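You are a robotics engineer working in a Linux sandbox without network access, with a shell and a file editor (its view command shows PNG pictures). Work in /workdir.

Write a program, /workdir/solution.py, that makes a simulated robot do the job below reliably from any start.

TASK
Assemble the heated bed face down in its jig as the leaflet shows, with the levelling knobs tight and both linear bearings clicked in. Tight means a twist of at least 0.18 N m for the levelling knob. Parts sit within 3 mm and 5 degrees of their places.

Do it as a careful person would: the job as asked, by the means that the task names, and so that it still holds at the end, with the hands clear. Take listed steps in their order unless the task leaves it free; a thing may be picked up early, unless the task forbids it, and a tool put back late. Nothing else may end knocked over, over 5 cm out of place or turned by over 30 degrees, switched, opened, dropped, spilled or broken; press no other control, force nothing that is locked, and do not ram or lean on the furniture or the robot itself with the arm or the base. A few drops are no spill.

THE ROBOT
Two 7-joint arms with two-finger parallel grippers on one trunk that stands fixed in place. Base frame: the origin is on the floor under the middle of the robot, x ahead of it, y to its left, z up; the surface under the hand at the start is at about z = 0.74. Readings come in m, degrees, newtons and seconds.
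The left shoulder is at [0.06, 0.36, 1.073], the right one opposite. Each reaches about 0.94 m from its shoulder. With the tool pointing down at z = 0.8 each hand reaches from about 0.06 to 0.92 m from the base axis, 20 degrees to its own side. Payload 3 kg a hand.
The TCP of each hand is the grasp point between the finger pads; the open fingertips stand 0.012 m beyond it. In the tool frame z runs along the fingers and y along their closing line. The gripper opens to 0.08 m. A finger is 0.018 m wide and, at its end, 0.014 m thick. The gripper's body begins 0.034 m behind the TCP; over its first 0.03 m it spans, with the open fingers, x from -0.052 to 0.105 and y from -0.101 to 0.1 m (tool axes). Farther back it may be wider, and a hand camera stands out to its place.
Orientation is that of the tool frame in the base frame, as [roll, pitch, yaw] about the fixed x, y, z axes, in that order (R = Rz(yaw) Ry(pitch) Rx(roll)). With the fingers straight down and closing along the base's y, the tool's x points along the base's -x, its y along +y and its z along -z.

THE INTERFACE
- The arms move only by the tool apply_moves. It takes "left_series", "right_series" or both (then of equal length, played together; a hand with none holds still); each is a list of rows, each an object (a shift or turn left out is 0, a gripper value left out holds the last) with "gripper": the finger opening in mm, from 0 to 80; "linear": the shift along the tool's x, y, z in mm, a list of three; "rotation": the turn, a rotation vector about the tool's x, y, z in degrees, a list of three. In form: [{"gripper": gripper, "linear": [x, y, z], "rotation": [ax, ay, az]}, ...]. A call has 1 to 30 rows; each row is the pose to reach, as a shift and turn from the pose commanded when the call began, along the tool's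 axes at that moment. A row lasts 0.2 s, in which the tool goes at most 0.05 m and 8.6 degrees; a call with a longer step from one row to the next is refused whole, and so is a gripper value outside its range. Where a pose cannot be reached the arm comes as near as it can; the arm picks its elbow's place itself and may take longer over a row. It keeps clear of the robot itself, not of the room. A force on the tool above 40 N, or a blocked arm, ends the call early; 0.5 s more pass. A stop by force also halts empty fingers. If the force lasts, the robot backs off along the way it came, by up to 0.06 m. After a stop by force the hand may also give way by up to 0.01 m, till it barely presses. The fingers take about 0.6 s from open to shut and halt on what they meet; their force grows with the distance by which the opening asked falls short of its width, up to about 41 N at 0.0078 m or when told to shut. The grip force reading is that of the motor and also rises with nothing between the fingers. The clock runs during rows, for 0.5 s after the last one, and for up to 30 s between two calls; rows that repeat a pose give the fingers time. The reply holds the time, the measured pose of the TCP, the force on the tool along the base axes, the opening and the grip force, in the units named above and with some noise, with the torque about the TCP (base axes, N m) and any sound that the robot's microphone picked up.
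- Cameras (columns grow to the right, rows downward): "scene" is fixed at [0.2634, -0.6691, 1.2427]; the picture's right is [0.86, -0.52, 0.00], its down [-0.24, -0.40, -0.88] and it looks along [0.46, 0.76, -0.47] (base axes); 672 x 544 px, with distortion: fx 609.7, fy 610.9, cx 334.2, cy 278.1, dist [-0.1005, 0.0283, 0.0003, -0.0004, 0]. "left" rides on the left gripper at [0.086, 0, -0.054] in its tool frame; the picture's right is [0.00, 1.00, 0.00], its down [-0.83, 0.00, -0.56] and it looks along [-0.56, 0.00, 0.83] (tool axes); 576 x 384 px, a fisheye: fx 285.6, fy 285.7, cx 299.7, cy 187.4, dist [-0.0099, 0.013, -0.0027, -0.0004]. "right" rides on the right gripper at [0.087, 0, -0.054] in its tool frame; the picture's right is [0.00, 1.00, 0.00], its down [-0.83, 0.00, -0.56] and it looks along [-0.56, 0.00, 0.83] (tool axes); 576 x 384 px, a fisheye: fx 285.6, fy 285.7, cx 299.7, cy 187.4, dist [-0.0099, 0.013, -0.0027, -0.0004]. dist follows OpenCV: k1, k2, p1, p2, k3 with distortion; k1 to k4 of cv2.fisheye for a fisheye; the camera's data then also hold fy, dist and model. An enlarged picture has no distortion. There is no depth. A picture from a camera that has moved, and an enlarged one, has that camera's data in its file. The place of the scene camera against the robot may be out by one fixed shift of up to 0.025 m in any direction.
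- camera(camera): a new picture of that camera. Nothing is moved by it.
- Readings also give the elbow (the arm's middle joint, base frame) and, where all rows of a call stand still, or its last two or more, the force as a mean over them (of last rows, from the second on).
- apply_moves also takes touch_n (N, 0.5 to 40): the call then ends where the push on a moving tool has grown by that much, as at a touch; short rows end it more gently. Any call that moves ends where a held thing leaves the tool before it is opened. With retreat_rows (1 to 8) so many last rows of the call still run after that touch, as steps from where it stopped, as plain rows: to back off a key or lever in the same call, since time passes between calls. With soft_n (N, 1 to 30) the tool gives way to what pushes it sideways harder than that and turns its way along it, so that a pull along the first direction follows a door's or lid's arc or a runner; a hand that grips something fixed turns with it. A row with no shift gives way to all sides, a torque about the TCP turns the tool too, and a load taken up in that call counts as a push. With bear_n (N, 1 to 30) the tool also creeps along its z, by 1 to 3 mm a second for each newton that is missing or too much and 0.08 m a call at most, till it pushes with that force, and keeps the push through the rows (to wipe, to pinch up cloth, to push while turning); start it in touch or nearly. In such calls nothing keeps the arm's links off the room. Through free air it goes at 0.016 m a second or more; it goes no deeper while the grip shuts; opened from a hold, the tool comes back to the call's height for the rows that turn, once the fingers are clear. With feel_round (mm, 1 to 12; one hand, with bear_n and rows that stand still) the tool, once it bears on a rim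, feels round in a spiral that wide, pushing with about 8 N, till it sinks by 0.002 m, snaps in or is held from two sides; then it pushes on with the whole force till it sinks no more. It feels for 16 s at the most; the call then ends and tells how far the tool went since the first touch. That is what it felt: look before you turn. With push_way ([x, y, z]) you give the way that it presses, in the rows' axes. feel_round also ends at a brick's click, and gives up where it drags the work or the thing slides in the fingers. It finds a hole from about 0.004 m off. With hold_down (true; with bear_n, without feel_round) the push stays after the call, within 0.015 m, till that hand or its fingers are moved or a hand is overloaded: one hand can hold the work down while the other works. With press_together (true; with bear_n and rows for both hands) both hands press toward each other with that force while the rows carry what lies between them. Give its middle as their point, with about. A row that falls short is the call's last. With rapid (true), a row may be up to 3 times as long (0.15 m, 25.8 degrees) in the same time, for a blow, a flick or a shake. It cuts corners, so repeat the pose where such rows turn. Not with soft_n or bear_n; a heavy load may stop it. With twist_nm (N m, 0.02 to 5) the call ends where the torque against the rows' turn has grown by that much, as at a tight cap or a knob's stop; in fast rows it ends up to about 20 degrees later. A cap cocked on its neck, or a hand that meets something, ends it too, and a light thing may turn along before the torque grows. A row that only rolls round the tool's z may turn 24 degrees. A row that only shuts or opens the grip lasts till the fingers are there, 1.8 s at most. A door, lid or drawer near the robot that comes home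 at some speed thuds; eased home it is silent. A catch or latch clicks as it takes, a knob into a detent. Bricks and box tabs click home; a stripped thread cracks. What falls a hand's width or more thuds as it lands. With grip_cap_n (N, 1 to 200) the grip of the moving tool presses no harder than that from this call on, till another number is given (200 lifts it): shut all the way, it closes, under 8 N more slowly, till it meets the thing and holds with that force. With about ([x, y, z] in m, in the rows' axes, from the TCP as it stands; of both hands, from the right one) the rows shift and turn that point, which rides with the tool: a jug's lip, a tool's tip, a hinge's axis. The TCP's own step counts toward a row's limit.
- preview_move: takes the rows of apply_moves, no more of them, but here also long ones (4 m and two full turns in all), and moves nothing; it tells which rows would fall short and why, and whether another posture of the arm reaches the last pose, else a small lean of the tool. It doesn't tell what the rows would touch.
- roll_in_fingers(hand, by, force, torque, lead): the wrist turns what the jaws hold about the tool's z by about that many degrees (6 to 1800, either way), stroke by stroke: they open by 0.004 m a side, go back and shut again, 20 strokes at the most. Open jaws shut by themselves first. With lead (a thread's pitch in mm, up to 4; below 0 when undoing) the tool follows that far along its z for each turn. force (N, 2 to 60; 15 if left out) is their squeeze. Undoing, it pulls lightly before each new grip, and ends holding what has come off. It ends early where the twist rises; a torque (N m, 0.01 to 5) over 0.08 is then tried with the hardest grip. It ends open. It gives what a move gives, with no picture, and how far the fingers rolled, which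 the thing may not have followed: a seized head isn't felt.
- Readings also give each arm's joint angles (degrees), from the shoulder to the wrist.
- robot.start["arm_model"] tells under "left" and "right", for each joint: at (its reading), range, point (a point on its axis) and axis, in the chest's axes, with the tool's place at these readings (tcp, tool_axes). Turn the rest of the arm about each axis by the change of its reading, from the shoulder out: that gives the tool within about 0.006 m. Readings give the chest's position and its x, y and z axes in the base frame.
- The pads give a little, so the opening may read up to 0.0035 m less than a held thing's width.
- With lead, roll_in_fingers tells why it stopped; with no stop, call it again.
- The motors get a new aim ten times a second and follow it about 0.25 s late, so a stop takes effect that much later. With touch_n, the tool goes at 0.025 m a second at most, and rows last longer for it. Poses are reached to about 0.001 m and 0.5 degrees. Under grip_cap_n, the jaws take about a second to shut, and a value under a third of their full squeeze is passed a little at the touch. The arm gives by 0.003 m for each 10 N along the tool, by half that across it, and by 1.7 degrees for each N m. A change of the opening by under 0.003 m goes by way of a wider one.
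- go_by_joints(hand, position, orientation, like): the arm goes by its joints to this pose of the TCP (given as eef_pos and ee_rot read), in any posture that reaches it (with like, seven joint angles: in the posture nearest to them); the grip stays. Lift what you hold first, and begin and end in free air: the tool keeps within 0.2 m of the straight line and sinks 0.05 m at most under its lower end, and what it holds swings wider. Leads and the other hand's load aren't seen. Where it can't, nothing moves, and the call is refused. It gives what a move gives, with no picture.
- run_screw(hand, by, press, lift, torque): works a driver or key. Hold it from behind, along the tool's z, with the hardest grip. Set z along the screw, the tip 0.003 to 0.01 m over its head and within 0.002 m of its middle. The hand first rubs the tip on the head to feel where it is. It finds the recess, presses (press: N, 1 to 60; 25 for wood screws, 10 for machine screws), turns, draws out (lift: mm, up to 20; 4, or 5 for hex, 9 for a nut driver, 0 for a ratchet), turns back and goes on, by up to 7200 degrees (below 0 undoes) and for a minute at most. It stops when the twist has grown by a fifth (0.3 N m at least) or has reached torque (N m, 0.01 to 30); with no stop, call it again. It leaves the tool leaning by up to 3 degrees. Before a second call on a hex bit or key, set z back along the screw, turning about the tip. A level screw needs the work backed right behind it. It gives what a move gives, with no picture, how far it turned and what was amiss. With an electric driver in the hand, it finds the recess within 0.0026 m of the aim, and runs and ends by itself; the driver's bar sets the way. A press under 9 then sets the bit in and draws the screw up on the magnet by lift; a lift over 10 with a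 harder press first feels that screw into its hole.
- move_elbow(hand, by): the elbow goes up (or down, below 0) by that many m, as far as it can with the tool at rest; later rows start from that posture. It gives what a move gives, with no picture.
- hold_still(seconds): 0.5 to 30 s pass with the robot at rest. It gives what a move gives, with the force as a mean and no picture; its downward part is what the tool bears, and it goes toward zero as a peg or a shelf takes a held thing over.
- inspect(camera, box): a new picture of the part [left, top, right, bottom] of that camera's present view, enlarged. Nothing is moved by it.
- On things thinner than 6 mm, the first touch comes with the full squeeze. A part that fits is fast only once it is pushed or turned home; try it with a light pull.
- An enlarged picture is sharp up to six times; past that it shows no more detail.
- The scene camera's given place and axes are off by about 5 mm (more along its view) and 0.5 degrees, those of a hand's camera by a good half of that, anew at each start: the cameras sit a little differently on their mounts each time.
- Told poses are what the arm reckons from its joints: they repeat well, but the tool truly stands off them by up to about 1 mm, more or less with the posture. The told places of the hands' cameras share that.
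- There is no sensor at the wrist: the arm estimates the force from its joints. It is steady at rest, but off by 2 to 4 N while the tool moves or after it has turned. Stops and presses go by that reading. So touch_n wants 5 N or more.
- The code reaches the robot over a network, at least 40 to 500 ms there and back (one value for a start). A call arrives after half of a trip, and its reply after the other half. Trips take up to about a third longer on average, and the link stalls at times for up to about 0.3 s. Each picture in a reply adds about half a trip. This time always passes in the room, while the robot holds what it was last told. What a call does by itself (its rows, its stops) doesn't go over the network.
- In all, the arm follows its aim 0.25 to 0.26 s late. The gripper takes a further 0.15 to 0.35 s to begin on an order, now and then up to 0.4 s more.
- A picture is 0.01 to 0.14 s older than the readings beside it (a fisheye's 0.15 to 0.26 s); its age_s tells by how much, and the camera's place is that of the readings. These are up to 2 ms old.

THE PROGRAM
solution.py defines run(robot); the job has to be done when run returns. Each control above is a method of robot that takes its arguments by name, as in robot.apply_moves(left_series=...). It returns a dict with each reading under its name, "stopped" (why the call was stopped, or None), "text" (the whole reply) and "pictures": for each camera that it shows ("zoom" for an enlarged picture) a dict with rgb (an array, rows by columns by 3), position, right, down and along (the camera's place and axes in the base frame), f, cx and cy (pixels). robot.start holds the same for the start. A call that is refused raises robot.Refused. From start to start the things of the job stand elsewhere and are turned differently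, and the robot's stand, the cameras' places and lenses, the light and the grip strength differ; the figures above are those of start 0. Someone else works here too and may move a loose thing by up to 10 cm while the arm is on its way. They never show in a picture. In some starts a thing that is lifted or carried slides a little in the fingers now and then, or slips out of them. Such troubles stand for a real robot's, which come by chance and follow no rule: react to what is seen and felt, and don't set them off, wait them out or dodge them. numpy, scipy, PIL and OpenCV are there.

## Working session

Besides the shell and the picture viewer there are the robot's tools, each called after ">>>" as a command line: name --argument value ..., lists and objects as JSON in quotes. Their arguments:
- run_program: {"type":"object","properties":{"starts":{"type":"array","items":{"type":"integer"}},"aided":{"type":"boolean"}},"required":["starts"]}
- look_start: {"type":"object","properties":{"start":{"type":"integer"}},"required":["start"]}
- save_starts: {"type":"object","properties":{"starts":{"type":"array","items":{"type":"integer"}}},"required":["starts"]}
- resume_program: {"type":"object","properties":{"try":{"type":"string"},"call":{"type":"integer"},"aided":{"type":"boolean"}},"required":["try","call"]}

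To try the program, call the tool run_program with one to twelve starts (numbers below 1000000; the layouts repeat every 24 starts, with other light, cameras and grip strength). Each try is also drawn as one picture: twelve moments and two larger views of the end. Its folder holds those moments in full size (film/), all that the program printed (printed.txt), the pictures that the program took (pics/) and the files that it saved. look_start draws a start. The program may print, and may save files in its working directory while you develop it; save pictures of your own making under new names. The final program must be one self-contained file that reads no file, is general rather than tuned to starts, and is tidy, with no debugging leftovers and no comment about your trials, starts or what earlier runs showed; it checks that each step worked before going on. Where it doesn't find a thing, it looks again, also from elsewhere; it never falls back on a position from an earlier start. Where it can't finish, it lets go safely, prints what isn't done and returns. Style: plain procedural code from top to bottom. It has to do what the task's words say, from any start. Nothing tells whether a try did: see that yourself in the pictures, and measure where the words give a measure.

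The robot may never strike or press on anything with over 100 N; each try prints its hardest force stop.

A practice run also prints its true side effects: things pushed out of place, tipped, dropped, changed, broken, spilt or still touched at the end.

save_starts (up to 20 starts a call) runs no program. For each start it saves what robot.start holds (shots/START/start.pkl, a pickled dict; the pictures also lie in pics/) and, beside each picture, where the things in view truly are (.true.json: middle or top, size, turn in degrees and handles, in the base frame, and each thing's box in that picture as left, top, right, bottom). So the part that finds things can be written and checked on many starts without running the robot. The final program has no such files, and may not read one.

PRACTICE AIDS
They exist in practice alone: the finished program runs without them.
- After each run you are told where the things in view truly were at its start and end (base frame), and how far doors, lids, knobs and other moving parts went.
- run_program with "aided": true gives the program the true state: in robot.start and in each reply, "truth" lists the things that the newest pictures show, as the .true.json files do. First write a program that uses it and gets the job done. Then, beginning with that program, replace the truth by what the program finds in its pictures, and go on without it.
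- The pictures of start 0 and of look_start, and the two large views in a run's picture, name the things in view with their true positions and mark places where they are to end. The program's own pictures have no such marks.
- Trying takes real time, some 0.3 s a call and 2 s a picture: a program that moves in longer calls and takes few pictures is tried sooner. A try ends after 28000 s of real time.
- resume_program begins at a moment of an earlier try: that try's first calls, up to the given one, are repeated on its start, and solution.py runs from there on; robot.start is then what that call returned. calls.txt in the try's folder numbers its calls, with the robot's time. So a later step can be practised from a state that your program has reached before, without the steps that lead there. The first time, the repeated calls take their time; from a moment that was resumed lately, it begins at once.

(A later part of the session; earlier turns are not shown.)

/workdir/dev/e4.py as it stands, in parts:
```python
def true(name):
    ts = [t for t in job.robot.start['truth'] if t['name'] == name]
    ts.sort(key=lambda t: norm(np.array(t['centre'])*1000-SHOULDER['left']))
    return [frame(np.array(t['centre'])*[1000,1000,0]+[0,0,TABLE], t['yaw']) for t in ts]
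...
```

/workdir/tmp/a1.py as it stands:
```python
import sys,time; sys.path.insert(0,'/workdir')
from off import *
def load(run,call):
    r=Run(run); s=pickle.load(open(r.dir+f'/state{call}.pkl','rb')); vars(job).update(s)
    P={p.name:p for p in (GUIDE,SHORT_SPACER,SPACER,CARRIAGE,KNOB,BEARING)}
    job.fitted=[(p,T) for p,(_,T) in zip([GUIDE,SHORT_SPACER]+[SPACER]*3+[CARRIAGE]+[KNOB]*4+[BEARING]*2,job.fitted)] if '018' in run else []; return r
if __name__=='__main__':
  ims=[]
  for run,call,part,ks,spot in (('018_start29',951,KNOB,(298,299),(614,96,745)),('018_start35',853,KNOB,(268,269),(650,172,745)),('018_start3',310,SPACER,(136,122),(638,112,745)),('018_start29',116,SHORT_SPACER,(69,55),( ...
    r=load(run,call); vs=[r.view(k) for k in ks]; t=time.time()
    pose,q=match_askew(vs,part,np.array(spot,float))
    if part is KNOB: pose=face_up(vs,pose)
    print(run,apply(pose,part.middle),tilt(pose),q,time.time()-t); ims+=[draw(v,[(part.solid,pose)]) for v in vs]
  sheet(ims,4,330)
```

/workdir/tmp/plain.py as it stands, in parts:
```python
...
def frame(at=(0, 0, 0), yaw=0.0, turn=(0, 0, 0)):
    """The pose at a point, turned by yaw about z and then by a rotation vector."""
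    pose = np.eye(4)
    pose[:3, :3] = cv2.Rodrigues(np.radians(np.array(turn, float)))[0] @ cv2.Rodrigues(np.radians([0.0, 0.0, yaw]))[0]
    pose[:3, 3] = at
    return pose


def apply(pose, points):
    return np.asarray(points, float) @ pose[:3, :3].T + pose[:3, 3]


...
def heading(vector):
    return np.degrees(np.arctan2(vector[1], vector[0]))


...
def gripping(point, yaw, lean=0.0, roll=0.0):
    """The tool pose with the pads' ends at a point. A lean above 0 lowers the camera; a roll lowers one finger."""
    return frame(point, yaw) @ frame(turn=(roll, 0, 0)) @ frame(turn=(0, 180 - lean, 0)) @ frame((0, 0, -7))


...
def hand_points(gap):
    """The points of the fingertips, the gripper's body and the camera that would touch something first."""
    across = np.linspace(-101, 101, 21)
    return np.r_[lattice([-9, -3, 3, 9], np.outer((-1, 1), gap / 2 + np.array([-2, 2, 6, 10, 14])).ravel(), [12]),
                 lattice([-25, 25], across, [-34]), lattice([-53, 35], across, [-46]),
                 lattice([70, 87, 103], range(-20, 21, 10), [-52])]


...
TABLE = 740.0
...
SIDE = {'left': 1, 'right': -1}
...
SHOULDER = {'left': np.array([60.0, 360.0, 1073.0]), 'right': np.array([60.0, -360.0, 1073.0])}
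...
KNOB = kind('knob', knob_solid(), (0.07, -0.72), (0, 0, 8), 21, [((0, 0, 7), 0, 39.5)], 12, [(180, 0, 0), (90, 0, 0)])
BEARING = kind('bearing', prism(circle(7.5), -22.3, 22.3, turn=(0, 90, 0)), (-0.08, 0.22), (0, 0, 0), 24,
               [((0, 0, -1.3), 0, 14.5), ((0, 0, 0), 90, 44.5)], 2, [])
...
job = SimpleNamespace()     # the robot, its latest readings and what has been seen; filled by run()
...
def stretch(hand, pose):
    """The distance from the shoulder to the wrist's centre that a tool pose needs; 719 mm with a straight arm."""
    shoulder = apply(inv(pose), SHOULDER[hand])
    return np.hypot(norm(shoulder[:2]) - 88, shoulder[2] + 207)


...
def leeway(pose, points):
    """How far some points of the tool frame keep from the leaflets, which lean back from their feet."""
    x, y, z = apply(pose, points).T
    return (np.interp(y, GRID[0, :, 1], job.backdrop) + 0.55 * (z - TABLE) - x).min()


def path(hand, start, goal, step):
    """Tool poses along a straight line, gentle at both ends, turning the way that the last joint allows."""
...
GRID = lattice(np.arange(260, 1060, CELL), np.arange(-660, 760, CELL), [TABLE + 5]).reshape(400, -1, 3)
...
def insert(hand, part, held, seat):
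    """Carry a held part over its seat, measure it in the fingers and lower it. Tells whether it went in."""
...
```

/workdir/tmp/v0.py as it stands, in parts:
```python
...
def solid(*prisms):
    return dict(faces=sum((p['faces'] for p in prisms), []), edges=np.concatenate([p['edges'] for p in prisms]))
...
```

View /workdir/tmp/m.png

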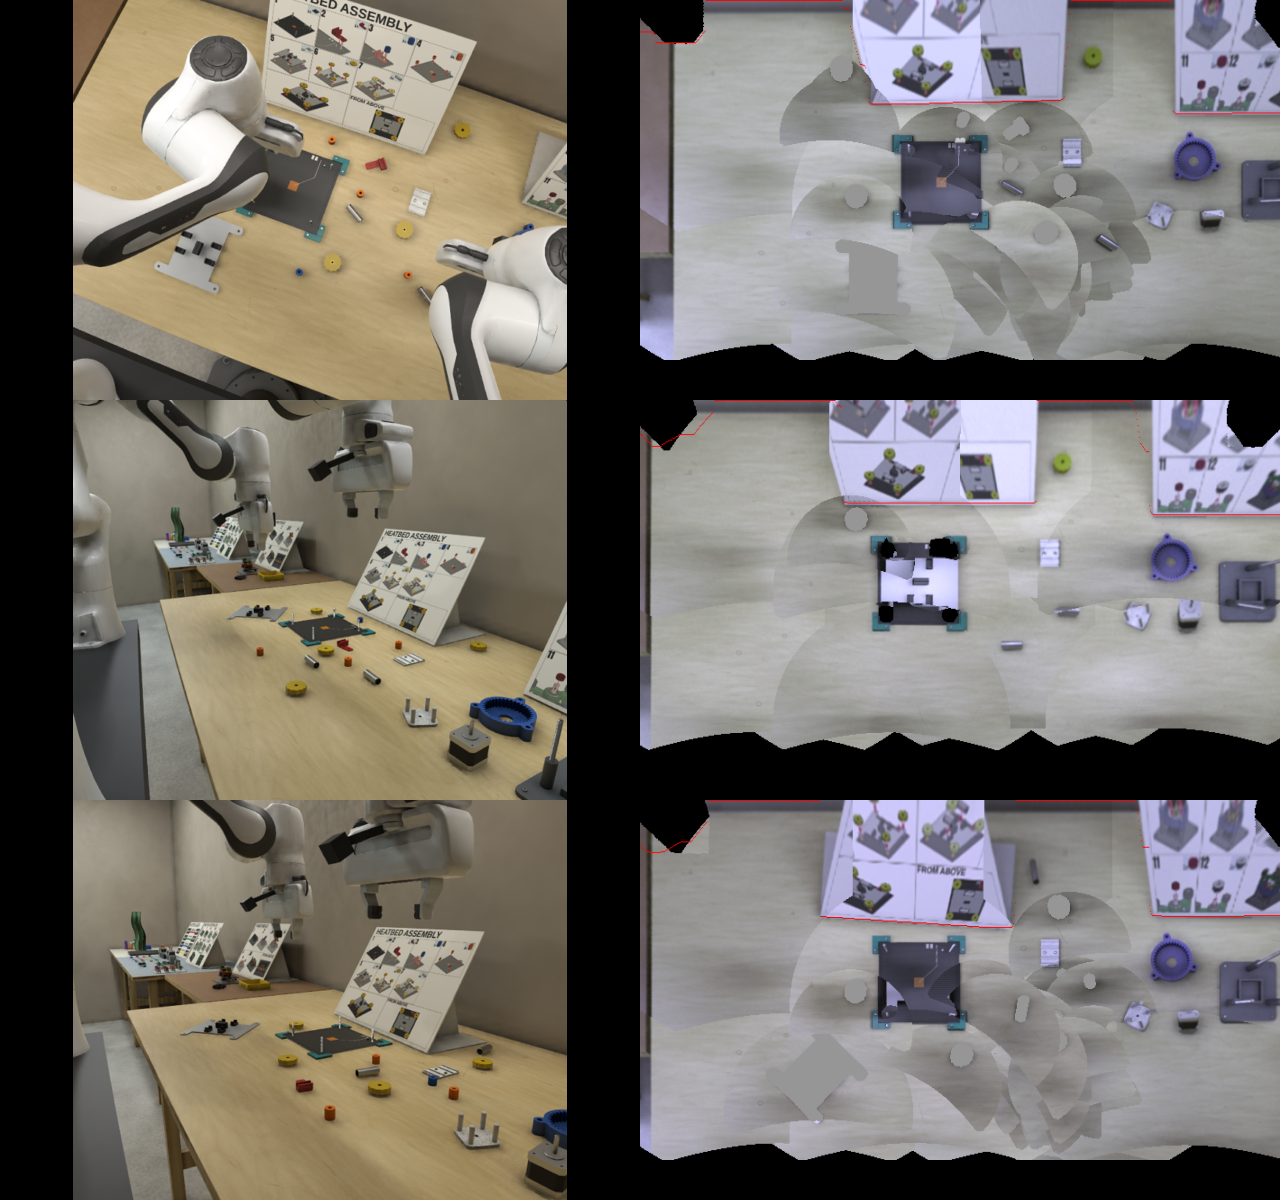

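```bash
cd /workdir
cat > tmp/b2.py <<'E'
import sys; sys.path.insert(0,'/workdir/tmp')
from a1 import *
for run,call,part,pose in (('020_start12',513,KNOB,frame((924.8,-243.5,740),14)),('020_start20',480,KNOB,frame((916,-176.5,740),7)),('020_start18',860,BEARING,frame((898.8,-114.8,747.5),10))):
    r=load(run,call); hand='right'
    top=apply(pose,part.solid.edges[:,0])[:,2].max()
    ys=np.arange(-260,-40,2); b=np.interp(ys,GRID[0,:,1],job.backdrop); print(run,'edge',ys[np.argmax(b<900)])
    for back in (0,12):
      c=apply(pose,(-back,0,0)); c[2]=top
      best=[]
      pts=hand_points(0)
      for yaw,lean,roll in product(range(0,360,10),range(-48,33,8),range(-30,31,6)):
        g=gripping(c,yaw,lean,roll); P=apply(g,pts); tip=P[:40]; low=tip[tip[:,2]<tip[:,2].min()+.5].mean(0)
        g=frame(c-low)@g; P=apply(g,pts)
        q7=(SIDE[hand]*heading(apply(inv(g),SHOULDER[hand]))+230)%360-230
        st,lw,cl=stretch(hand,g),leeway(g,pts),P[40:,2].min()-TABLE
        lw8=leeway(frame((0,8,0))@g,pts)
        if -190<q7<80: best.append((round(min(717-st,lw,cl)),yaw,lean,roll,round(q7),round(st),round(lw),round(lw8),round(cl)))
      print(' back',back,sorted(best)[::-1][:8])
E
python3 tmp/b2.py; grep -n "leaflet\|poster\|card" shots/5/pics/000_scene.true.json | head; python3 - <<'E'
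import json
for t in json.load(open('/workdir/shots/5/pics/000_scene.true.json'))['things']:
    if 'leaf' in t['name'] or 'knob' in t['name']: print(t)
E
```

```text
020_start12 edge -182
 back 0 [(6, 60, 32, -24, -73, 711, 17, 7, 6), (2, 80, 16, -30, -83, 715, 38, 8, 4), (1, 70, 32, -24, -87, 716, 107, 36, 6), (0, 80, 24, -30, -93, 714, 114, 83, 0), (0, 70, 24, -30, -78, 710, 20, 5, 0), (0, 50, 32, -18, -58, 714, 0, -9, 15), (-1, 90, 16, -30, -97, 718, 111, 75, 4), (-1, 90, 8, -30, -88, 718, 36, -71, 7)]
 back 12 [(13, 50, 32, -18, -58, 702, 13, 6, 15), (10, 70, 24, -24, -78, 707, 42, 25, 10), (10, 60, 32, -18, -72, 707, 36, 25, 15), (10, 60, 24, -24, -63, 704, 12, 3, 10), (9, 90, 0, -30, -79, 708, 100, 7, 9), (7, 90, 8, -30, -88, 706, 102, 12, 7), (7, 90, -8, -30, -71, 709, 109, 14, 7), (7, 80, 8, -30, -73, 707, 18, -12, 7)]
020_start20 edge -120
 back 0 [(5, 60, 32, -24, -66, 712, 10, 1, 6), (1, 70, 32, -24, -81, 716, 43, 25, 6), (0, 80, 24, -30, -87, 714, 123, 33, 0), (0, 80, 16, -30, -76, 717, 20, -14, 4), (0, 70, 24, -30, -71, 712, 11, -4, 0), (-2, 90, 24, -30, -100, 719, 116, 116, 0), (-2, 90, 16, -30, -91, 719, 120, 120, 4), (-2, 60, 32, -18, -66, 719, 14, 3, 15)]
 back 12 [(10, 60, 32, -18, -66, 707, 27, 18, 15), (9, 70, 24, -24, -71, 708, 29, 11, 10), (8, 50, 32, -18, -51, 703, 8, 2, 15), (7, 90, 8, -30, -81, 709, 135, -70, 7), (7, 50, 32, -12, -52, 710, 12, 3, 16), (6, 90, 0, -30, -73, 711, 138, -77, 9), (6, 70, 32, -24, -81, 705, 56, 42, 6), (6, 60, 32, -24, -66, 700, 25, 15, 6)]
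020_start18 edge -74
 back 0 [(2, 90, 24, -30, -95, 715, 134, -56, 2), (-1, 80, 32, -24, -89, 718, 64, 6, 8), (-2, 90, 32, -30, -105, 716, 129, 129, -2), (-2, 80, 32, -30, -92, 709, 53, 1, -2), (-9, 90, 24, -24, -92, 726, 120, -72, 12), (-10, 100, 32, -30, -115, 727, 124, 84, -2), (-10, 90, 32, -24, -100, 727, 116, 116, 8), (-12, 260, -48, 18, 78, 729, 97, 17, -6)]
 back 12 [(8, 80, 32, -24, -89, 706, 136, 26, 8), (8, 80, 24, -24, -79, 709, 8, -26, 12), (3, 90, 24, -24, -92, 714, 132, 132, 12), (3, 70, 32, -18, -74, 709, 3, -15, 17), (2, 90, 32, -24, -100, 715, 128, 128, 8), (2, 90, 24, -30, -95, 703, 146, 146, 2), (2, 80, 24, -30, -80, 700, 5, -26, 2), (0, 80, 32, -18, -86, 717, 123, 31, 17)]
{'name': 'levelling knob', 'centre': [0.771, 0.017, 0.747], 'size': [0.04, 0.04, 0.013], 'yaw': -64.0, 'tilt': 0, 'foot_top_z': [0.74, 0.753], 'box': [274, 169, 297, 191]}
{'name': 'levelling knob', 'centre': [0.528, -0.134, 0.747], 'size': [0.04, 0.04, 0.013], 'yaw': 175.0, 'tilt': 0, 'foot_top_z': [0.74, 0.753], 'box': [420, 230, 443, 253]}
{'name': 'levelling knob', 'centre': [0.468, -0.018, 0.747], 'size': [0.04, 0.04, 0.013], 'yaw': -11.0, 'tilt': 0, 'foot_top_z': [0.74, 0.753], 'box': [387, 294, 410, 318]}
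{'name': 'levelling knob', 'centre': [0.76, 0.342, 0.747], 'size': [0.04, 0.04, 0.013], 'yaw': -19.0, 'tilt': 0, 'foot_top_z': [0.74, 0.753], 'box': [125, 273, 148, 293]}
```

```bash
cd /workdir && for d in runs/020_start* runs/016_start*; do echo -n "$(basename $d): "; grep -A400 "== call.*(bearing" $d/trace.txt | grep -E "best_spot\(bearing|> match\(.*bearing|refine<measure_loose|> pick" | awk '!s[$0]++' | sed -E 's/.*best_spot.*-> \[ *([-0-9]+)\. +([-0-9]+)\..*/| \1,\2/; s/.*best_spot.*None/|S/; s/.*> match.*-> \(([-0-9.]+),.*/m\1/; s/.*measure_loose.*q=(.*)/q\1/; s/.*pick.*-> (.).*/\1/' | tr '\n' ' ' | cut -c1-420; echo; done
```

```text
020_start12: 
020_start13: | 598,-168 m0.58 q1.00 T | 568,-360 m0.14 | 690,-10 m0.51 q1.00 T 

020_start14: | 624,-172 m0.55 q1.00 T | 730,-266 m0.47 T | 598,-80 m0.54 q1.00 T 

020_start15: | 664,40 m0.52 q1.00 T | 738,-168 m0.57 T | 602,-78 m0.47 q1.00 T 

020_start16: | 770,-18 m0.57 T | 616,-20 m0.55 q1.00 T | 842,-4 m0.64 T | 596,-80 m0.47 q1.00 T 

020_start17: | 432,80 m0.60 q1.00 T | 424,2 m0.43 q1.00 T 

020_start18: | 598,-84 m0.55 q1.00 T | 902,-114 m0.32 | 770,-54 m0.01 | 772,72 m0.05 | 672,38 m0.00 | 578,36 m0.31 F | 562,-338 m0.16 T | 516,-202 m0.11 | 594,-328 m0.00 | 542,-200 m0.04 | 504,-182 m0.08 | 756,58 m0.06 | 750,134 m0.01 | 614,34 m0.24 q0.00 q0.00 F | 686,38 m-0.01 | 658,38 m-0.00 | 750,136 m0.00 | 634,30 m0.11 | 550,60 m0.04 | 740,242 m0.10 | 788,254 m0.00 

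020_start19: | 594,38 m0.55 q1.00 T | 560,-138 m0.50 q1.00 T 

020_start20: 
020_start21: | 482,-86 m0.51 q1.00 T | 696,-34 m0.52 q1.00 T 

020_start22: | 400,-66 m0.47 q1.00 T | 606,-110 m0.46 q1.00 T 

020_start23: | 482,110 m0.50 q1.00 T | 682,-4 m0.54 q1.00 T 

016_start1: | 500,-58 m0.48 q1.00 T | 670,-176 m0.55 q1.00 T | 528,-160 m0.49 q1.00 T 

016_start10: | 496,94 m0.51 q1.00 T | 784,24 m0.64 q1.00 T 

016_start11: | 662,-26 m0.63 q1.00 T | 688,50 m0.53 q1.00 T 

016_start2: | 716,-8 m0.50 q1.00 T | 774,-164 m0.55 q1.00 T | 602,-78 m0.51 q1.00 T 

016_start27: 
016_start4: | 522,-108 m0.51 q1.00 T | 626,-52 m0.63 q1.00 T 

016_start5: | 486,66 m0.50 q1.00 T | 690,-170 m0.58 T | 598,-80 m0.51 q1.00 T 

016_start6: | 664,-116 m0.63 q1.00 T | 748,-46 m0.53 T | 600,-60 m0.50 q1.00 T 

016_start7: | 534,-176 m0.52 q1.00 T | 486,-278 m0.47 q1.00 T | 486,-178 m0.40 q1.00 T 

016_start8: 
016_start9: | 334,518 m0.12 | 676,-120 m0.54 T | 602,-78 m0.45 q1.00 T | 742,32 m0.50 q1.00 T 
```

```bash
cd /workdir && sed -n 1000,1130p runs/020_start18/trace.txt | cut -c1-200 | grep -v "fly<cross" | head -90
```

```text
  fit185 pic154 sight_bed<measure_bed at=[654.5 139.9 739.9] d=[-0.1 -0.1  0.1  0.  -0.   0.1] q=0.88
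  > best_spot(bearing, left, ()) -> [ 902. -114.  745.]
  > match(.., bearing, [ 902. -114.  745.]) -> (0.32, [ 898.8 -114.8  747.5]y10t0)
  > plan_grip(right, left, bearing, [ 898.8 -114.8  747.5]y10t0, ()) -> None
  > plan_grip(left, left, bearing, [ 898.8 -114.8  747.5]y10t0, ()) -> None
  > best_spot(bearing, left, ([ 902. -114.  745.])) -> [770. -54. 745.]
  > match(.., bearing, [770. -54. 745.]) -> (0.01, [782.8 -38.8 747.5]y90t0)
  > best_spot(bearing, left, ([ 902. -114.  745.], [770. -54. 745.])) -> [772.  72. 745.]
  > match(.., bearing, [772.  72. 745.]) -> (0.05, [750.4  81.6 747.5]y160t0)
  > best_spot(bearing, left, ([ 902. -114.  745.], [770. -54. 745.], [772.  72. 745.])) -> [672.  38. 745.]
  > match(.., bearing, [672.  38. 745.]) -> (0.00, [690.4  14.  747.5]y50t0)
  > best_spot(bearing, left, ([ 902. -114.  745.], [770. -54. 745.], [772.  72. 745.], [672.  38. 745.])) -> [578.  36. 745.]
  > match(.., bearing, [578.  36. 745.]) -> (0.31, [572.4  55.2 747.5]y130t0)
  > plan_grip(left, left, bearing, [572.4  55.2 747.5]y130t0, ()) -> pose=[572.4  55.2 754.5]y40t180 held=[-0.  0.  7.]y-90t180 opening=54.50 ready=False
#891 1576 l pick<take<bring [572.1  55.6 812.8] F=[ 1 -1  0] Tz=-0.18 g=54.0/0 q=61,-72 
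#892 1578 l fly<pick<take [572.1  55.2 775.7] F=[-1  0  0] Tz=-0.01 g=54.0/0 q=57,-70 
#893 1580 l creep<pick<take [572.   55.3 757.1] F=[-2  2  6] Tz=0.07 g=54.4/1 q=56,-70 
#894 1581 l pick<take<bring [569.7  55.8 757.2] F=[-2  3  2] Tz=0.07 g=7.0/40 q=56,-69 !! stopped in row 1 (left hand): the force on the tool passed its limit at 40 N (the readings are from after the 
#895 1583 l let_go<pick<take [570.   54.6 757.3] F=[-2  1  1] Tz=0.0 g=12.2/1 q=56,-69 
#896 1585 l fly<let_go<pick [570.7  55.4 811. ] F=[ 1  1 -5] Tz=-0.01 g=11.8/0 q=61,-71 
#897 1587 l let_go<pick<take [570.7  55.  812.1] F=[ 1  1 -2] Tz=0.02 g=79.9/0 q=61,-72 
  > pick(left, bearing, pose=[572.4  55.2 754.5]y40t180 held=[-0.  0.  7.]y-90t180 opening=54.50 ready=False) -> False
  > best_spot(bearing, left, ([ 902. -114.  745.], [770. -54. 745.], [772.  72. 745.], [672.  38. 745.], [578.  36. 745.])) -> [ 562. -338.  745.]
#901 1600 l park<travel<hover [499.6 540.3 979.6] F=[ 4 -2 -2] Tz=0.32 g=79.9/0 q=-17,-20 
  > match(.., bearing, [ 562. -338.  745.]) -> (0.16, [ 560.4 -338.   747.5]y70t0)
  > plan_grip(right, left, bearing, [ 560.4 -338.   747.5]y70t0, ([572.4  55.2 754.5]y40t180)) -> pose=[ 558.7 -337.4  754.9]y160t165 held=[0.2 0.  7.6]y-90t165 opening=54.50 ready=False
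#907 1608 r pick<take<bring [ 558.5 -337.6  812.7] F=[-1  0 -3] Tz=-0.03 g=54.8/0 q=-16,36 
#908 1609 r fly<pick<take [ 558.8 -335.5  777.1] F=[-1 -1 -3] Tz=0.11 g=54.8/0 q=-15,37 
#909 1611 r creep<pick<take [ 558.6 -336.2  754.8] F=[-2  2  0] Tz=-0.12 g=54.8/0 q=-15,37 
#910 1613 r pick<take<bring [ 558.6 -336.1  754.8] F=[-2  3  0] Tz=-0.13 g=47.4/39 q=-15,37 
#911 1615 r fly<pick<take [ 558.7 -336.6  811.9] F=[-1  0 -1] Tz=-0.08 g=47.4/40 q=-16,36 
  > pick(right, bearing, pose=[ 558.7 -337.4  754.9]y160t165 held=[0.2 0.  7.6]y-90t165 opening=54.50 ready=False) -> True
  fit186 pic171 refine<measure_held at=[ 560.4 -337.2  804.5] d=[ 0. -0.  0.  0.  0.  0.] q=0.00
  fit187 pic171 refine<measure_held at=[ 560.4 -337.2  804.5] d=[ 0. -0.  0.  0.  0.  0.] q=0.00
  > plan_set_down(right, left, bearing, [0.2 0.  7.6]y-90t165) -> [ 498.2 -180.   754.9]y180t165
#915 1620 r fly<set_down<take [ 498.4 -179.7  778.3] F=[-1  1  2] Tz=-0.12 g=47.4/40 q=-18,40 
#916 1622 r creep<set_down<take [ 498.1 -180.2  754.5] F=[ 2 -2  4] Tz=0.08 g=47.7/40 q=-18,40 
#917 1624 r let_go<set_down<take [ 498.  -180.2  754.4] F=[ 1 -2  2] Tz=0.06 g=52.5/0 q=-18,40 
#918 1626 r fly<let_go<set_down [ 498.1 -179.9  810. ] F=[-1 -2 -1] Tz=-0.02 g=52.5/0 q=-20,39 
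#919 1627 r let_go<set_down<take [ 498.2 -179.9  809.9] F=[-1 -2 -1] Tz=-0.04 g=79.5/0 q=-20,39 
  > set_down(right, left, bearing, [0.2 0.  7.6]y-90t165) -> None
  > best_spot(bearing, left, ([ 902. -114.  745.], [770. -54. 745.], [772.  72. 745.], [672.  38. 745.], [578.  36. 745.])) -> [ 516. -202.  745.]
  > match(.., bearing, [ 516. -202.  745.]) -> (0.11, [ 533.6 -182.8  747.5]y90t0)
  > best_spot(bearing, left, ([ 902. -114.  745.], [770. -54. 745.], [772.  72. 745.], [672.  38. 745.], [578.  36. 745.], [ 516. -202.  745.])) -> [ 594. -328.  745.]
  > match(.., bearing, [ 594. -328.  745.]) -> (0.00, [ 605.2 -352.   747.5]y90t0)
  > best_spot(bearing, left, ([ 902. -114.  745.], [770. -54. 745.], [772.  72. 745.], [672.  38. 745.], [578.  36. 745.], [ 516. -202.  745.])) -> [ 542. -200.  745.]
  > match(.., bearing, [ 542. -200.  745.]) -> (0.04, [ 535.6 -181.6  747.5]y90t0)
  > best_spot(bearing, left, ([ 902. -114.  745.], [770. -54. 745.], [772.  72. 745.], [672.  38. 745.], [578.  36. 745.], [ 516. -202.  745.])) -> [ 504. -182.  745.]
  > match(.., bearing, [ 504. -182.  745.]) -> (0.08, [ 503.2 -177.2  747.5]y90t0)
  > best_spot(bearing, left, ([ 902. -114.  745.], [770. -54. 745.], [772.  72. 745.], [672.  38. 745.], [578.  36. 745.], [ 516. -202.  745.])) -> [756.  58. 745.]
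  > match(.., bearing, [756.  58. 745.]) -> (0.06, [767.2  79.6 747.5]y110t0)
  > best_spot(bearing, left, ([ 902. -114.  745.], [770. -54. 745.], [772.  72. 745.], [672.  38. 745.], [578.  36. 745.], [ 516. -202.  745.])) -> [750. 134. 745.]
  > match(.., bearing, [750. 134. 745.]) -> (0.01, [747.6 134.  747.5]y100t0)
  > best_spot(bearing, left, ([ 902. -114.  745.], [770. -54. 745.], [772.  72. 745.], [672.  38. 745.], [578.  36. 745.], [ 516. -202.  745.])) -> [614.  34. 745.]
  > match(.., bearing, [614.  34. 745.]) -> (0.24, [599.6  26.  747.5]y100t0)
  > plan_grip(left, left, bearing, [599.6  26.  747.5]y100t0, ([572.4  55.2 754.5]y40t180)) -> pose=[599.6  26.  753.2]y100t180 held=[0.  0.  5.7]y-180t180 opening=24.50 ready=True
  fit188 pic188 refine<measure_loose at=[608.6  17.  747.5] d=[ 0.  0.  0.  0.  0. -0.] q=0.00
  fit189 pic188 refine<measure_loose at=[608.6  17.  747.5] d=[ 0.  0.  0.  0.  0. -0.] q=0.00
  > pick(left, bearing, pose=[599.6  26.  753.2]y100t180 held=[0.  0.  5.7]y-180t180 opening=24.50 ready=True) -> False
  > best_spot(bearing, left, ([ 902. -114.  745.], [770. -54. 745.], [772.  72. 745.], [672.  38. 745.], [578.  36. 745.], [ 516. -202.  745.])) -> [686.  38. 745.]
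  > match(.., bearing, [686.  38. 745.]) -> (-0.01, [696.4  14.  747.5]y30t0)
  > best_spot(bearing, left, ([ 902. -114.  745.], [770. -54. 745.], [772.  72. 745.], [672.  38. 745.], [578.  36. 745.], [ 516. -202.  745.])) -> [658.  38. 745.]
  > match(.., bearing, [658.  38. 745.]) -> (-0.00, [634.   26.8 747.5]y140t0)
  > best_spot(bearing, left, ([ 902. -114.  745.], [770. -54. 745.], [772.  72. 745.], [672.  38. 745.], [578.  36. 745.], [ 516. -202.  745.])) -> [750. 136. 745.]
  > match(.., bearing, [750. 136. 745.]) -> (0.00, [746.8 134.4 747.5]y100t0)
  > best_spot(bearing, left, ([ 902. -114.  745.], [770. -54. 745.], [772.  72. 745.], [672.  38. 745.], [578.  36. 745.], [ 516. -202.  745.])) -> [634.  30. 745.]
  > match(.., bearing, [634.  30. 745.]) -> (0.11, [610.   34.8 747.5]y20t0)
  > best_spot(bearing, left, ([ 902. -114.  745.], [770. -54. 745.], [772.  72. 745.], [672.  38. 745.], [578.  36. 745.], [ 516. -202.  745.])) -> [550.  60. 745.]
  > match(.., bearing, [550.  60. 745.]) -> (0.04, [561.2  59.2 747.5]y130t0)
  > best_spot(bearing, left, ([ 902. -114.  745.], [770. -54. 745.], [772.  72. 745.], [672.  38. 745.], [578.  36. 745.], [ 516. -202.  745.])) -> [740. 242. 745.]
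  > match(.., bearing, [740. 242. 745.]) -> (0.10, [732.8 219.6 747.5]y120t0)
  > best_spot(bearing, left, ([ 902. -114.  745.], [770. -54. 745.], [772.  72. 745.], [672.  38. 745.], [578.  36. 745.], [ 516. -202.  745.])) -> [788. 254. 745.]
  > match(.., bearing, [788. 254. 745.]) -> (0.00, [764.8 238.8 747.5]y70t0)
#969 1687 l let_go<put_down [788.3 253.8 846.2] F=[ 2 -2 -1] Tz=0.32 g=79.9/0 q=1,0 
#970 1689 l fly<let_go<put_down [788.1 253.7 901.7] F=[ 3 -1 -3] Tz=0.29 g=79.9/0 q=1,0 
#971 1690 l let_go<put_down [788.  253.7 901.4] F=[ 3 -1 -2] Tz=0.31 g=79.9/0 q=1,0 
#972 1691 r let_go<put_down [ 500.1 -540.   980.1] F=[0 0 0] Tz=0.01 g=79.5/0 q=-13,-21 
#973 1693 r fly<let_go<put_down [ 500.4 -540.  1035. ] F=[-2 -2 -2] Tz=-0.08 g=79.5/0 q=-13,-20 
#974 1694 r let_go<put_down [ 500.4 -540.  1034.9] F=[-2 -2 -3] Tz=-0.09 g=79.5/0 q=-13,-20 
```

```bash
cd /workdir && grep -E "^#3(2[6-9]|3[0-9]|4[0-2]) " runs/020_start15/trace.txt | cut -c1-330; python3 - <<'E'
import pickle,numpy as np
d=pickle.load(open('/workdir/runs/020_start15/calls.pkl','rb'))
for i in list(range(318,338)):
    n,kw,r,_,_=d['log'][i]
    if 'left_joint angles' in r: print(i+1,len(kw.get('left_series',[])),[round(x['rotation'][2]) for x in kw['left_series']][-1],r['left_joint angles'],r['left_elbow'],r['left_ee_rot'],r['clock'])
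print(d['log'][336][1]); print(d['log'][336][2]['text'][:600])
E
```

```text
#326 514 l tighten<bring<fit_part [724.8 258.4 778.3] F=[-2  1  2] Tz=-0.1 g=38.8/24 q=44,-114 
#327 515 l tighten<bring<fit_part [724.9 258.6 776.7] F=[ 0  2 -1] Tz=-0.06 g=49.0/0 q=44,-114 
#328 519 l tighten<bring<fit_part [725.1 258.8 777.9] F=[ 4  2 -2] Tz=0.0 g=39.1/25 q=16,49 
#329 522 l tighten<bring<fit_part [725.2 258.8 777.6] F=[-1 -1  1] Tz=-0.1 g=38.8/25 q=44,-114 
#330 523 l tighten<bring<fit_part [725.  258.6 776.3] F=[ 0 -1 -1] Tz=0.07 g=49.0/0 q=44,-114 
#331 527 l tighten<bring<fit_part [725.3 258.5 777.6] F=[ 6  2 -2] Tz=0.16 g=38.8/25 q=16,49 
#332 530 l tighten<bring<fit_part [724.8 258.2 777.4] F=[-1  0  3] Tz=-0.1 g=38.8/25 q=44,-114 
#333 531 l tighten<bring<fit_part [724.7 258.2 776.1] F=[ 0 -1  0] Tz=-0.05 g=49.0/0 q=44,-114 
#334 535 l tighten<bring<fit_part [725.2 259.  777. ] F=[ 5  2 -2] Tz=0.04 g=38.8/25 q=17,50 
#335 538 l tighten<bring<fit_part [724.7 258.4 777.1] F=[-2  2  2] Tz=-0.2 g=38.8/25 q=45,-114 
#336 540 l tighten<bring<fit_part [724.4 258.5 775.7] F=[-2  1 -2] Tz=-0.1 g=49.0/0 q=45,-114 
#337 541 l tighten<bring<fit_part [724.4 279.3 777.3] F=[ 2  0 -1] Tz=-0.07 g=49.0/0 q=34,-46 !! stopped in row 5 (left hand): the force on the tool passed its limit at 50 N (the readings are from after the stop)
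#338 542 l let_go<bring<fit_part [723.6 282.5 776.7] F=[1 1 1] Tz=-0.11 g=52.7/0 q=34,-46 
#339 544 l fly<let_go<bring [723.8 281.5 831.6] F=[ 0  1 -2] Tz=-0.13 g=53.0/0 q=36,-47 
#340 545 l let_go<bring<fit_part [723.8 281.6 831.6] F=[ 0  2 -2] Tz=-0.11 g=79.9/0 q=36,-47 
#341 547 l fly<cross<travel [724.1 258.6 830.6] F=[ 1  3 -1] Tz=-0.08 g=79.9/0 q=35,-32 
319 10 -180 [-5.6, 46.8, 15.7, 96.1, -17.9, 39.6, 49.0] [0.3461, 0.3651, 1.2311] [-179.9, 0.0, -150.3] 494.2
320 12 180 [-27.9, 57.7, 43.4, 93.2, -49.3, 50.2, -114.6] [0.3511, 0.45, 1.191] [-179.8, 0.0, 29.7] 497.9
321 1 0 [-27.9, 57.8, 43.3, 93.2, -49.4, 50.1, -114.5] [0.3511, 0.45, 1.191] [-179.8, 0.0, 29.7] 499.3
322 10 -180 [-5.5, 46.8, 15.6, 96.0, -17.7, 39.7, 48.9] [0.346, 0.365, 1.231] [-179.9, -0.1, -150.3] 503.0
323 12 180 [-28.5, 58.1, 44.2, 93.1, -50.3, 50.8, -114.3] [0.3512, 0.4519, 1.19] [-179.7, 0.0, 29.5] 506.0
324 1 0 [-28.4, 58.2, 44.1, 93.1, -50.4, 50.6, -114.3] [0.3509, 0.452, 1.189] [-179.7, 0.0, 29.5] 507.1
325 10 -180 [-5.3, 46.8, 15.5, 95.9, -18.1, 39.8, 49.4] [0.3461, 0.3639, 1.2309] [179.7, 0.1, -150.1] 511.0
326 12 180 [-28.6, 58.1, 44.2, 93.4, -50.5, 50.3, -114.2] [0.3499, 0.4529, 1.1898] [-180.0, -0.1, 29.6] 514.0
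327 1 0 [-28.6, 58.2, 44.1, 93.4, -50.5, 50.2, -114.2] [0.351, 0.4531, 1.189] [-180.0, -0.1, 29.6] 515.1
328 10 -180 [-5.4, 46.9, 15.6, 95.8, -18.1, 39.9, 49.3] [0.3459, 0.3651, 1.2308] [179.8, 0.0, -150.2] 519.0
329 12 180 [-28.8, 58.3, 44.5, 93.3, -50.8, 50.3, -114.1] [0.351, 0.4539, 1.189] [179.9, -0.2, 29.6] 522.0
330 1 0 [-28.6, 58.6, 44.4, 92.9, -50.5, 50.9, -114.4] [0.3509, 0.453, 1.187] [-179.8, 0.2, 29.6] 523.1
331 10 -180 [-5.8, 47.0, 15.9, 96.0, -18.1, 39.5, 49.2] [0.3461, 0.366, 1.23] [-179.8, -0.1, -150.2] 526.9
332 12 180 [-28.5, 58.2, 44.2, 93.3, -50.5, 50.4, -114.5] [0.3509, 0.453, 1.1891] [-179.8, -0.1, 29.2] 529.8
333 1 0 [-28.4, 58.3, 44.0, 93.3, -50.5, 50.3, -114.0] [0.3509, 0.4521, 1.189] [-179.8, -0.1, 29.7] 531.2
334 10 -180 [-6.4, 47.3, 16.7, 95.7, -19.0, 40.1, 49.8] [0.347, 0.368, 1.2289] [179.9, -0.2, -150.1] 535.2
335 12 180 [-29.3, 58.8, 45.1, 93.3, -51.6, 50.8, -113.8] [0.3509, 0.456, 1.187] [-180.0, 0.0, 29.5] 538.4
336 1 0 [-29.2, 58.9, 45.1, 93.2, -51.6, 50.7, -113.8] [0.3511, 0.4562, 1.1858] [-180.0, 0.0, 29.5] 539.7
337 10 -180 [-22.6, 52.5, 33.8, 94.7, -38.8, 45.9, -46.0] [0.3481, 0.4301, 1.211] [-179.5, -0.8, 104.9] 541.2
338 2 0 [-22.4, 52.3, 33.5, 94.7, -39.0, 46.1, -45.7] [0.3469, 0.429, 1.2119] [-179.5, -1.2, 105.0] 542.2
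{'left_series': [{'linear': [0.0, -0.0, -1.0], 'rotation': [0.0, -0.0, -22.5]}, {'linear': [0.0, -0.0, -1.0], 'rotation': [0.0, -0.0, -45.0]}, {'linear': [0.0, -0.0, -1.0], 'rotation': [0.0, -0.0, -67.5]}, {'linear': [0.0, -0.0, -1.0], 'rotation': [0.0, -0.0, -90.0]}, {'linear': [0.0, -0.0, -1.0], 'rotation': [0.0, -0.0, -112.5]}, {'linear': [0.0, -0.0, -1.0], 'rotation': [0.0, 0.0, -135.0]}, {'linear': [0.0, -0.0, -1.0], 'rotation': [0.0, -0.0, -157.5]}, {'linear': [0.0, -0.0, -1.0], 'rotation': [0.0, 0.0, -180.0]}, {'linear': [0.0, -0.0, -1.0], 'rotation': [0.0, 0.0, -180.0]}, {'linear': [0.0, -0.0, -1.0], 'rotation': [0.0, 0.0, -180.0], 'gripper': 0.0}], 'grip_cap_n': 30}
clock: 541.2
left_eef_pos: [0.7244, 0.2793, 0.7773]
left_ee_rot: [-179.5, -0.8, 104.9]
left_force: [1.9, -0.4, -0.8]
left_ft_torque: [0.02, 0.32, -0.07]
left_finger_gap: 0.049
left_finger_force: 0.1
left_joint angles: [-22.6, 52.5, 33.8, 94.7, -38.8, 45.9, -46.0]
left_elbow: [0.3481, 0.4301, 1.211]
right_eef_pos: [0.4999, -0.5414, 0.9801]
right_ee_rot: [179.9, -0.1, -179.8]
right_force: [0.1, -2.0, -0.5]
right_ft_torque: [0.3, 0.05, -0.04]
right_finger_gap: 0.0799
right_finger_force: 0.0
right_joint angles: [-20.7, -5.1, -1.6, 139.1, -0.2, 46.2, -22.3]
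right_elbow: [0.11, -0.3809, 1.3949]
left
```

```bash
cd /workdir && for s in 12 13 14 16 17 20 22; do echo == $s; grep -B4 "> pick.*False" runs/020_start$s/trace.txt | cut -c1-190 | grep -v "^--"; done | head -60; echo; grep -A45 "== call.*carriage" runs/020_start13/trace.txt | grep -A40 "> pick" | cut -c1-170 | head -24
```

```text
== 12
#46 58 r fly<pick<take [769.6 -94.6 779.4] F=[1 0 2] Tz=-0.06 g=23.8/0 q=11,-13 
#47 60 r creep<pick<take [768.7 -94.2 757.1] F=[0 0 0] Tz=0.04 g=23.8/0 q=11,-13 
#48 61 r pick<take<bring [768.7 -94.2 757.1] F=[2 1 1] Tz=0.08 g=13.3/25 q=11,-13 
#49 63 r fly<pick<take [768.4 -94.  811.9] F=[-1  1 -1] Tz=-0.05 g=13.3/26 q=12,-13 
  > pick(right, cable guide, pose=[767.9 -94.4 757. ]y-144t165 held=[-11.   30.   20.8]y90t165 opening=23.50 ready=False) -> True
#143 204 r fly<pick<take [ 550.  -223.5  779.1] F=[-2 -1  0] Tz=-0.06 g=26.3/0 q=18,-28 
#144 207 r creep<pick<take [ 550.3 -223.7  757.4] F=[0 0 2] Tz=-0.01 g=26.3/0 q=16,-26 
#145 208 r pick<take<bring [ 550.2 -223.8  757.4] F=[0 0 2] Tz=-0.03 g=15.1/26 q=16,-26 
#146 210 r fly<pick<take [ 549.5 -223.7  812.6] F=[0 1 0] Tz=-0.09 g=15.1/26 q=21,-30 
  > pick(right, spacer, pose=[ 550.3 -223.8  757.4]y-120t180 held=[ 0. -0. 18.]y-180t180 opening=26 ready=False) -> True
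  > plan_grip(left, left, spacer, [ 501.7 -181.   739.7]y0t0, ()) -> pose=[ 501.7 -181.   757.7]y75t180 held=[-0.  0. 18.]y-180t180 opening=26 ready=True
#161 238 l fly<cross<travel [ 501.2 -182.2  815.6] F=[2 0 0] Tz=0.08 g=79.9/0 q=40,-32 
  fit48 pic66 refine<measure_loose at=[ 501.7 -181.   739.7] d=[ 0.  0.  0.  0.  0. -0.] q=0.00
  fit49 pic66 refine<measure_loose at=[ 501.7 -181.   739.7] d=[ 0.  0.  0.  0.  0. -0.] q=0.00
  > pick(left, spacer, pose=[ 501.7 -181.   757.7]y75t180 held=[-0.  0. 18.]y-180t180 opening=26 ready=True) -> False
#330 531 r fly<pick<take [ 643.  -184.4  776.4] F=[-2 -1 -1] Tz=-0.07 g=50.0/0 q=21,-43 
#331 534 r creep<pick<take [ 644.  -183.7  753.8] F=[ 1  1 -1] Tz=0.11 g=50.0/0 q=19,-42 
#332 536 r pick<take<bring [ 644.  -183.9  754. ] F=[ 0  1 -1] Tz=-0.05 g=38.9/26 q=20,-42 
#333 537 r fly<pick<take [ 643.9 -184.1  811.6] F=[-1  3  0] Tz=-0.08 g=38.9/27 q=24,-44 
  > pick(right, knob, pose=[ 644.2 -184.3  753.9]y-104t180 held=[-0.  0. 14.]y-180t180 opening=49.50 ready=False) -> True
#428 738 l fly<pick<take [888.1 307.8 777.8] F=[-1  0 -1] Tz=0.08 g=79.9/0 q=45,-68 
#429 740 l creep<pick<take [888.4 308.8 756.6] F=[0 0 0] Tz=-0.1 g=79.9/0 q=44,-69 
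#430 742 l pick<take<bring [888.5 308.9 756.7] F=[0 1 0] Tz=-0.13 g=38.5/26 q=44,-69 
#431 743 l fly<pick<take [888.5 308.7 812.4] F=[ 1  0 -1] Tz=-0.27 g=38.5/26 q=47,-66 
  > pick(left, knob, pose=[888.3 309.1 755.9]y117t148 held=[ 5.3  0.  15.5]y-180t148 opening=77.50 ready=False) -> True
== 13
  > plan_grip(left, left, cable guide, [435.2  84.9 739.9]y152t0, ()) -> pose=[455.4  58.9 756.7]y62t174 held=[ 15.1 -30.   15.3]y-90t174 opening=23.50 ready=True
#42 48 l fly<cross<travel [455.5  58.5 814.8] F=[ 0 -1 -1] Tz=0.07 g=79.9/0 q=32,-73 
  fit7 pic27 refine<measure_loose at=[435.2  84.9 739.9] d=[ 0. -0.  0.  0.  0. -0.] q=0.00
  fit8 pic27 refine<measure_loose at=[435.2  84.9 739.9] d=[ 0. -0.  0.  0.  0. -0.] q=0.00
  > pick(left, cable guide, pose=[455.4  58.9 756.7]y62t174 held=[ 15.1 -30.   15.3]y-90t174 opening=23.50 ready=True) -> False
#116 156 l fly<pick<take [449.3 -96.  777.6] F=[-1 -3  0] Tz=0.04 g=26.3/0 q=42,-68 
#117 159 l creep<pick<take [449.2 -95.4 756.4] F=[0 2 1] Tz=-0.03 g=26.3/0 q=41,-68 
#118 160 l pick<take<bring [449.2 -95.4 756.4] F=[0 1 1] Tz=-0.03 g=15.2/32 q=41,-68 
#119 162 l fly<pick<take [449.6 -95.  811.8] F=[-1  1  0] Tz=0.03 g=15.2/32 q=46,-69 
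  > pick(left, short spacer, pose=[449.1 -94.8 756.2]y79t148 held=[-5.5  0.  13.4]y-180t122 opening=26 ready=False) -> True
#187 259 r fly<pick<take [730.3 -76.6 779.9] F=[-3 -2  4] Tz=0.34 g=26.3/0 q=19,-42 
#188 261 r creep<pick<take [730.8 -76.4 757.8] F=[0 0 0] Tz=-0.05 g=26.3/0 q=18,-41 
#189 262 r pick<take<bring [730.8 -76.4 757.8] F=[1 0 1] Tz=-0.05 g=15.2/31 q=18,-41 
#190 264 r fly<pick<take [730.8 -76.1 812.3] F=[-1  0 -1] Tz=0.02 g=15.2/32 q=20,-42 
  > pick(right, spacer, pose=[731.5 -76.9 757.5]y-105t180 held=[-0. -0. 18.]y180t180 opening=26 ready=False) -> True
#234 331 r fly<pick<take [774.6  -0.7 779.8] F=[ 3  1 -3] Tz=-0.61 g=26.3/0 q=4,26 
#235 333 r creep<pick<take [774.9  -0.9 757.8] F=[ 2  1 -2] Tz=0.09 g=26.3/0 q=4,25 
#236 335 r pick<take<bring [774.9  -0.9 757.7] F=[ 2  1 -2] Tz=0.05 g=15.2/32 q=4,25 
#237 336 r fly<pick<take [774.8  -1.  811.4] F=[ 2  2 -3] Tz=0.02 g=15.2/32 q=4,25 
  > pick(right, spacer, pose=[775.7  -0.3 758. ]y-170t165 held=[ 3.   0.  18.3]y-180t165 opening=26 ready=False) -> True
#477 783 r fly<pick<take [ 712.2 -214.   776.2] F=[2 2 1] Tz=-0.01 g=50.0/0 q=17,-36 
#478 785 r creep<pick<take [ 711.4 -214.5  754. ] F=[-1  0  0] Tz=-0.05 g=50.0/0 q=16,-36 
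#479 787 r pick<take<bring [ 711.3 -214.5  753.9] F=[-1  0 -1] Tz=-0.12 g=38.9/32 q=17,-36 
#480 788 r fly<pick<take [ 711.6 -214.5  812.4] F=[-1 -2  0] Tz=-0.07 g=38.9/32 q=19,-37 
  > pick(right, knob, pose=[ 711.7 -214.3  753.9]y-119t180 held=[-0.  0. 14.]y-180t180 opening=49.50 ready=False) -> True
#573 979 r fly<pick<take [ 810.4 -191.9  776.7] F=[ 2  0 -2] Tz=-0.07 g=50.0/0 q=14,-44 
#574 981 r creep<pick<take [ 810.4 -192.2  754.1] F=[-3  2  1] Tz=0.03 g=50.0/0 q=14,-44 
#575 983 r pick<take<bring [ 810.5 -192.3  754.3] F=[-2  1  2] Tz=-0.03 g=38.9/32 q=14,-44 
#576 984 r fly<pick<take [ 809.8 -192.7  811.8] F=[-2  2 -1] Tz=-0.01 g=38.9/32 q=15,-44 
  > pick(right, knob, pose=[ 810.1 -192.3  753.9]y-117t180 held=[-0.  0. 14.]y-180t180 opening=49.50 ready=False) -> True
== 14
#123 161 r fly<pick<take [ 596.8 -264.3  780. ] F=[3 0 0] Tz=-0.06 g=25.9/0 q=8,-18 
#124 163 r creep<pick<take [ 596.6 -265.2  757.8] F=[-2  2  0] Tz=-0.11 g=25.9/0 q=8,-17 

  > pick(left, carriage, pose=[704.1 476.5 757.1]y109t180 held=[ 0.  0. 17.]y180t180 opening=24 ready=True) -> True
#284 408 l fly<cross<travel [654.2 139.6 812.4] F=[ 0  3 -2] Tz=-0.08 g=13.7/32 q=28,-52 
  fit89 pic114 refine<measure_held at=[654.1 138.4 792.6] d=[-0.3 -0.2  2.8 -0.2 -4.3 -0.1] q=0.77
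#289 410 l fly<insert<bring [655.3 139.  800.6] F=[ 1  3 -1] Tz=0.07 g=13.7/32 q=25,-49 
#290 412 l creep<sink<insert [655.3 138.9 791.1] F=[-1  0 -2] Tz=0.0 g=13.7/32 q=25,-48 
#291 413 l creep<sink<insert [655.5 139.6 785.5] F=[-1 -1  1] Tz=-0.01 g=13.7/32 q=25,-48 !! stopped in row 5 (left hand): touch
#292 416 l stir<sink<insert [655.6 139.5 785.3] F=[-4  0  8] Tz=0.03 g=13.7/32 q=25,-48 
#293 418 l creep<sink<insert [655.6 139.5 785.3] F=[0 0 2] Tz=0.08 g=13.7/32 q=25,-48 !! stopped in row 4 (left hand): touch
#294 421 l stir<sink<insert [656.2 139.5 785.4] F=[-2  5 10] Tz=0.02 g=13.7/32 q=24,-48 
#295 422 l creep<sink<insert [656.1 139.5 785.5] F=[0 1 1] Tz=0.09 g=13.7/32 q=24,-48 !! stopped in row 5 (left hand): touch
#296 425 l stir<sink<insert [656.2 139.5 785.3] F=[-5  5  8] Tz=0.03 g=13.7/32 q=24,-48 
#297 427 l creep<sink<insert [656.2 139.5 785.4] F=[-1  0  0] Tz=0.11 g=13.7/32 q=24,-48 !! stopped in row 4 (left hand): touch
  > sink(left, [655.1 139.  780.5]y90t176, (10.50, -2.50)) -> False
#298 428 l fly<cross<travel [655.4 138.8 811.6] F=[ 2  0 -2] Tz=-0.11 g=13.7/32 q=26,-49 
  fit90 pic118 refine<measure_held at=[655.4 138.2 788.8] d=[-0.8  0.2  2.9 -0.1 -1.7 -0.1] q=0.88
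#303 430 l fly<insert<bring [655.2 139.2 803.4] F=[ 1 -1 -2] Tz=-0.02 g=13.7/32 q=25,-48 
#304 432 l creep<sink<insert [655.7 139.8 793.7] F=[ 3 -2 -2] Tz=0.1 g=13.7/32 q=24,-48 
#305 433 l creep<sink<insert [655.9 139.8 785.2] F=[-1  1  1] Tz=-0.09 g=13.7/32 q=24,-48 !! stopped in row 5 (left hand): touch
  > sink(left, [654.9 139.3 783.5]y90t174, (10.50, -2.50)) -> True
  > insert(left, carriage, [ 0.  0. 17.]y180t180, [654.8 139.5 760.7]y-90t0) -> True
#306 434 l let_go<bring<fit_part [655.9 139.7 785.1] F=[0 2 0] Tz=-0.03 g=18.5/0 q=24,-47 
#307 436 l fly<let_go<bring [655.8 140.  840.1] F=[0 1 4] Tz=-0.14 g=18.5/0 q=26,-50 
#308 438 l let_go<bring<fit_part [655.8 140.  840. ] F=[0 1 3] Tz=-0.14 g=79.9/0 q=26,-50 
  > bring(left, carriage, [654.8 139.5 760.7]y-90t0) -> True
```

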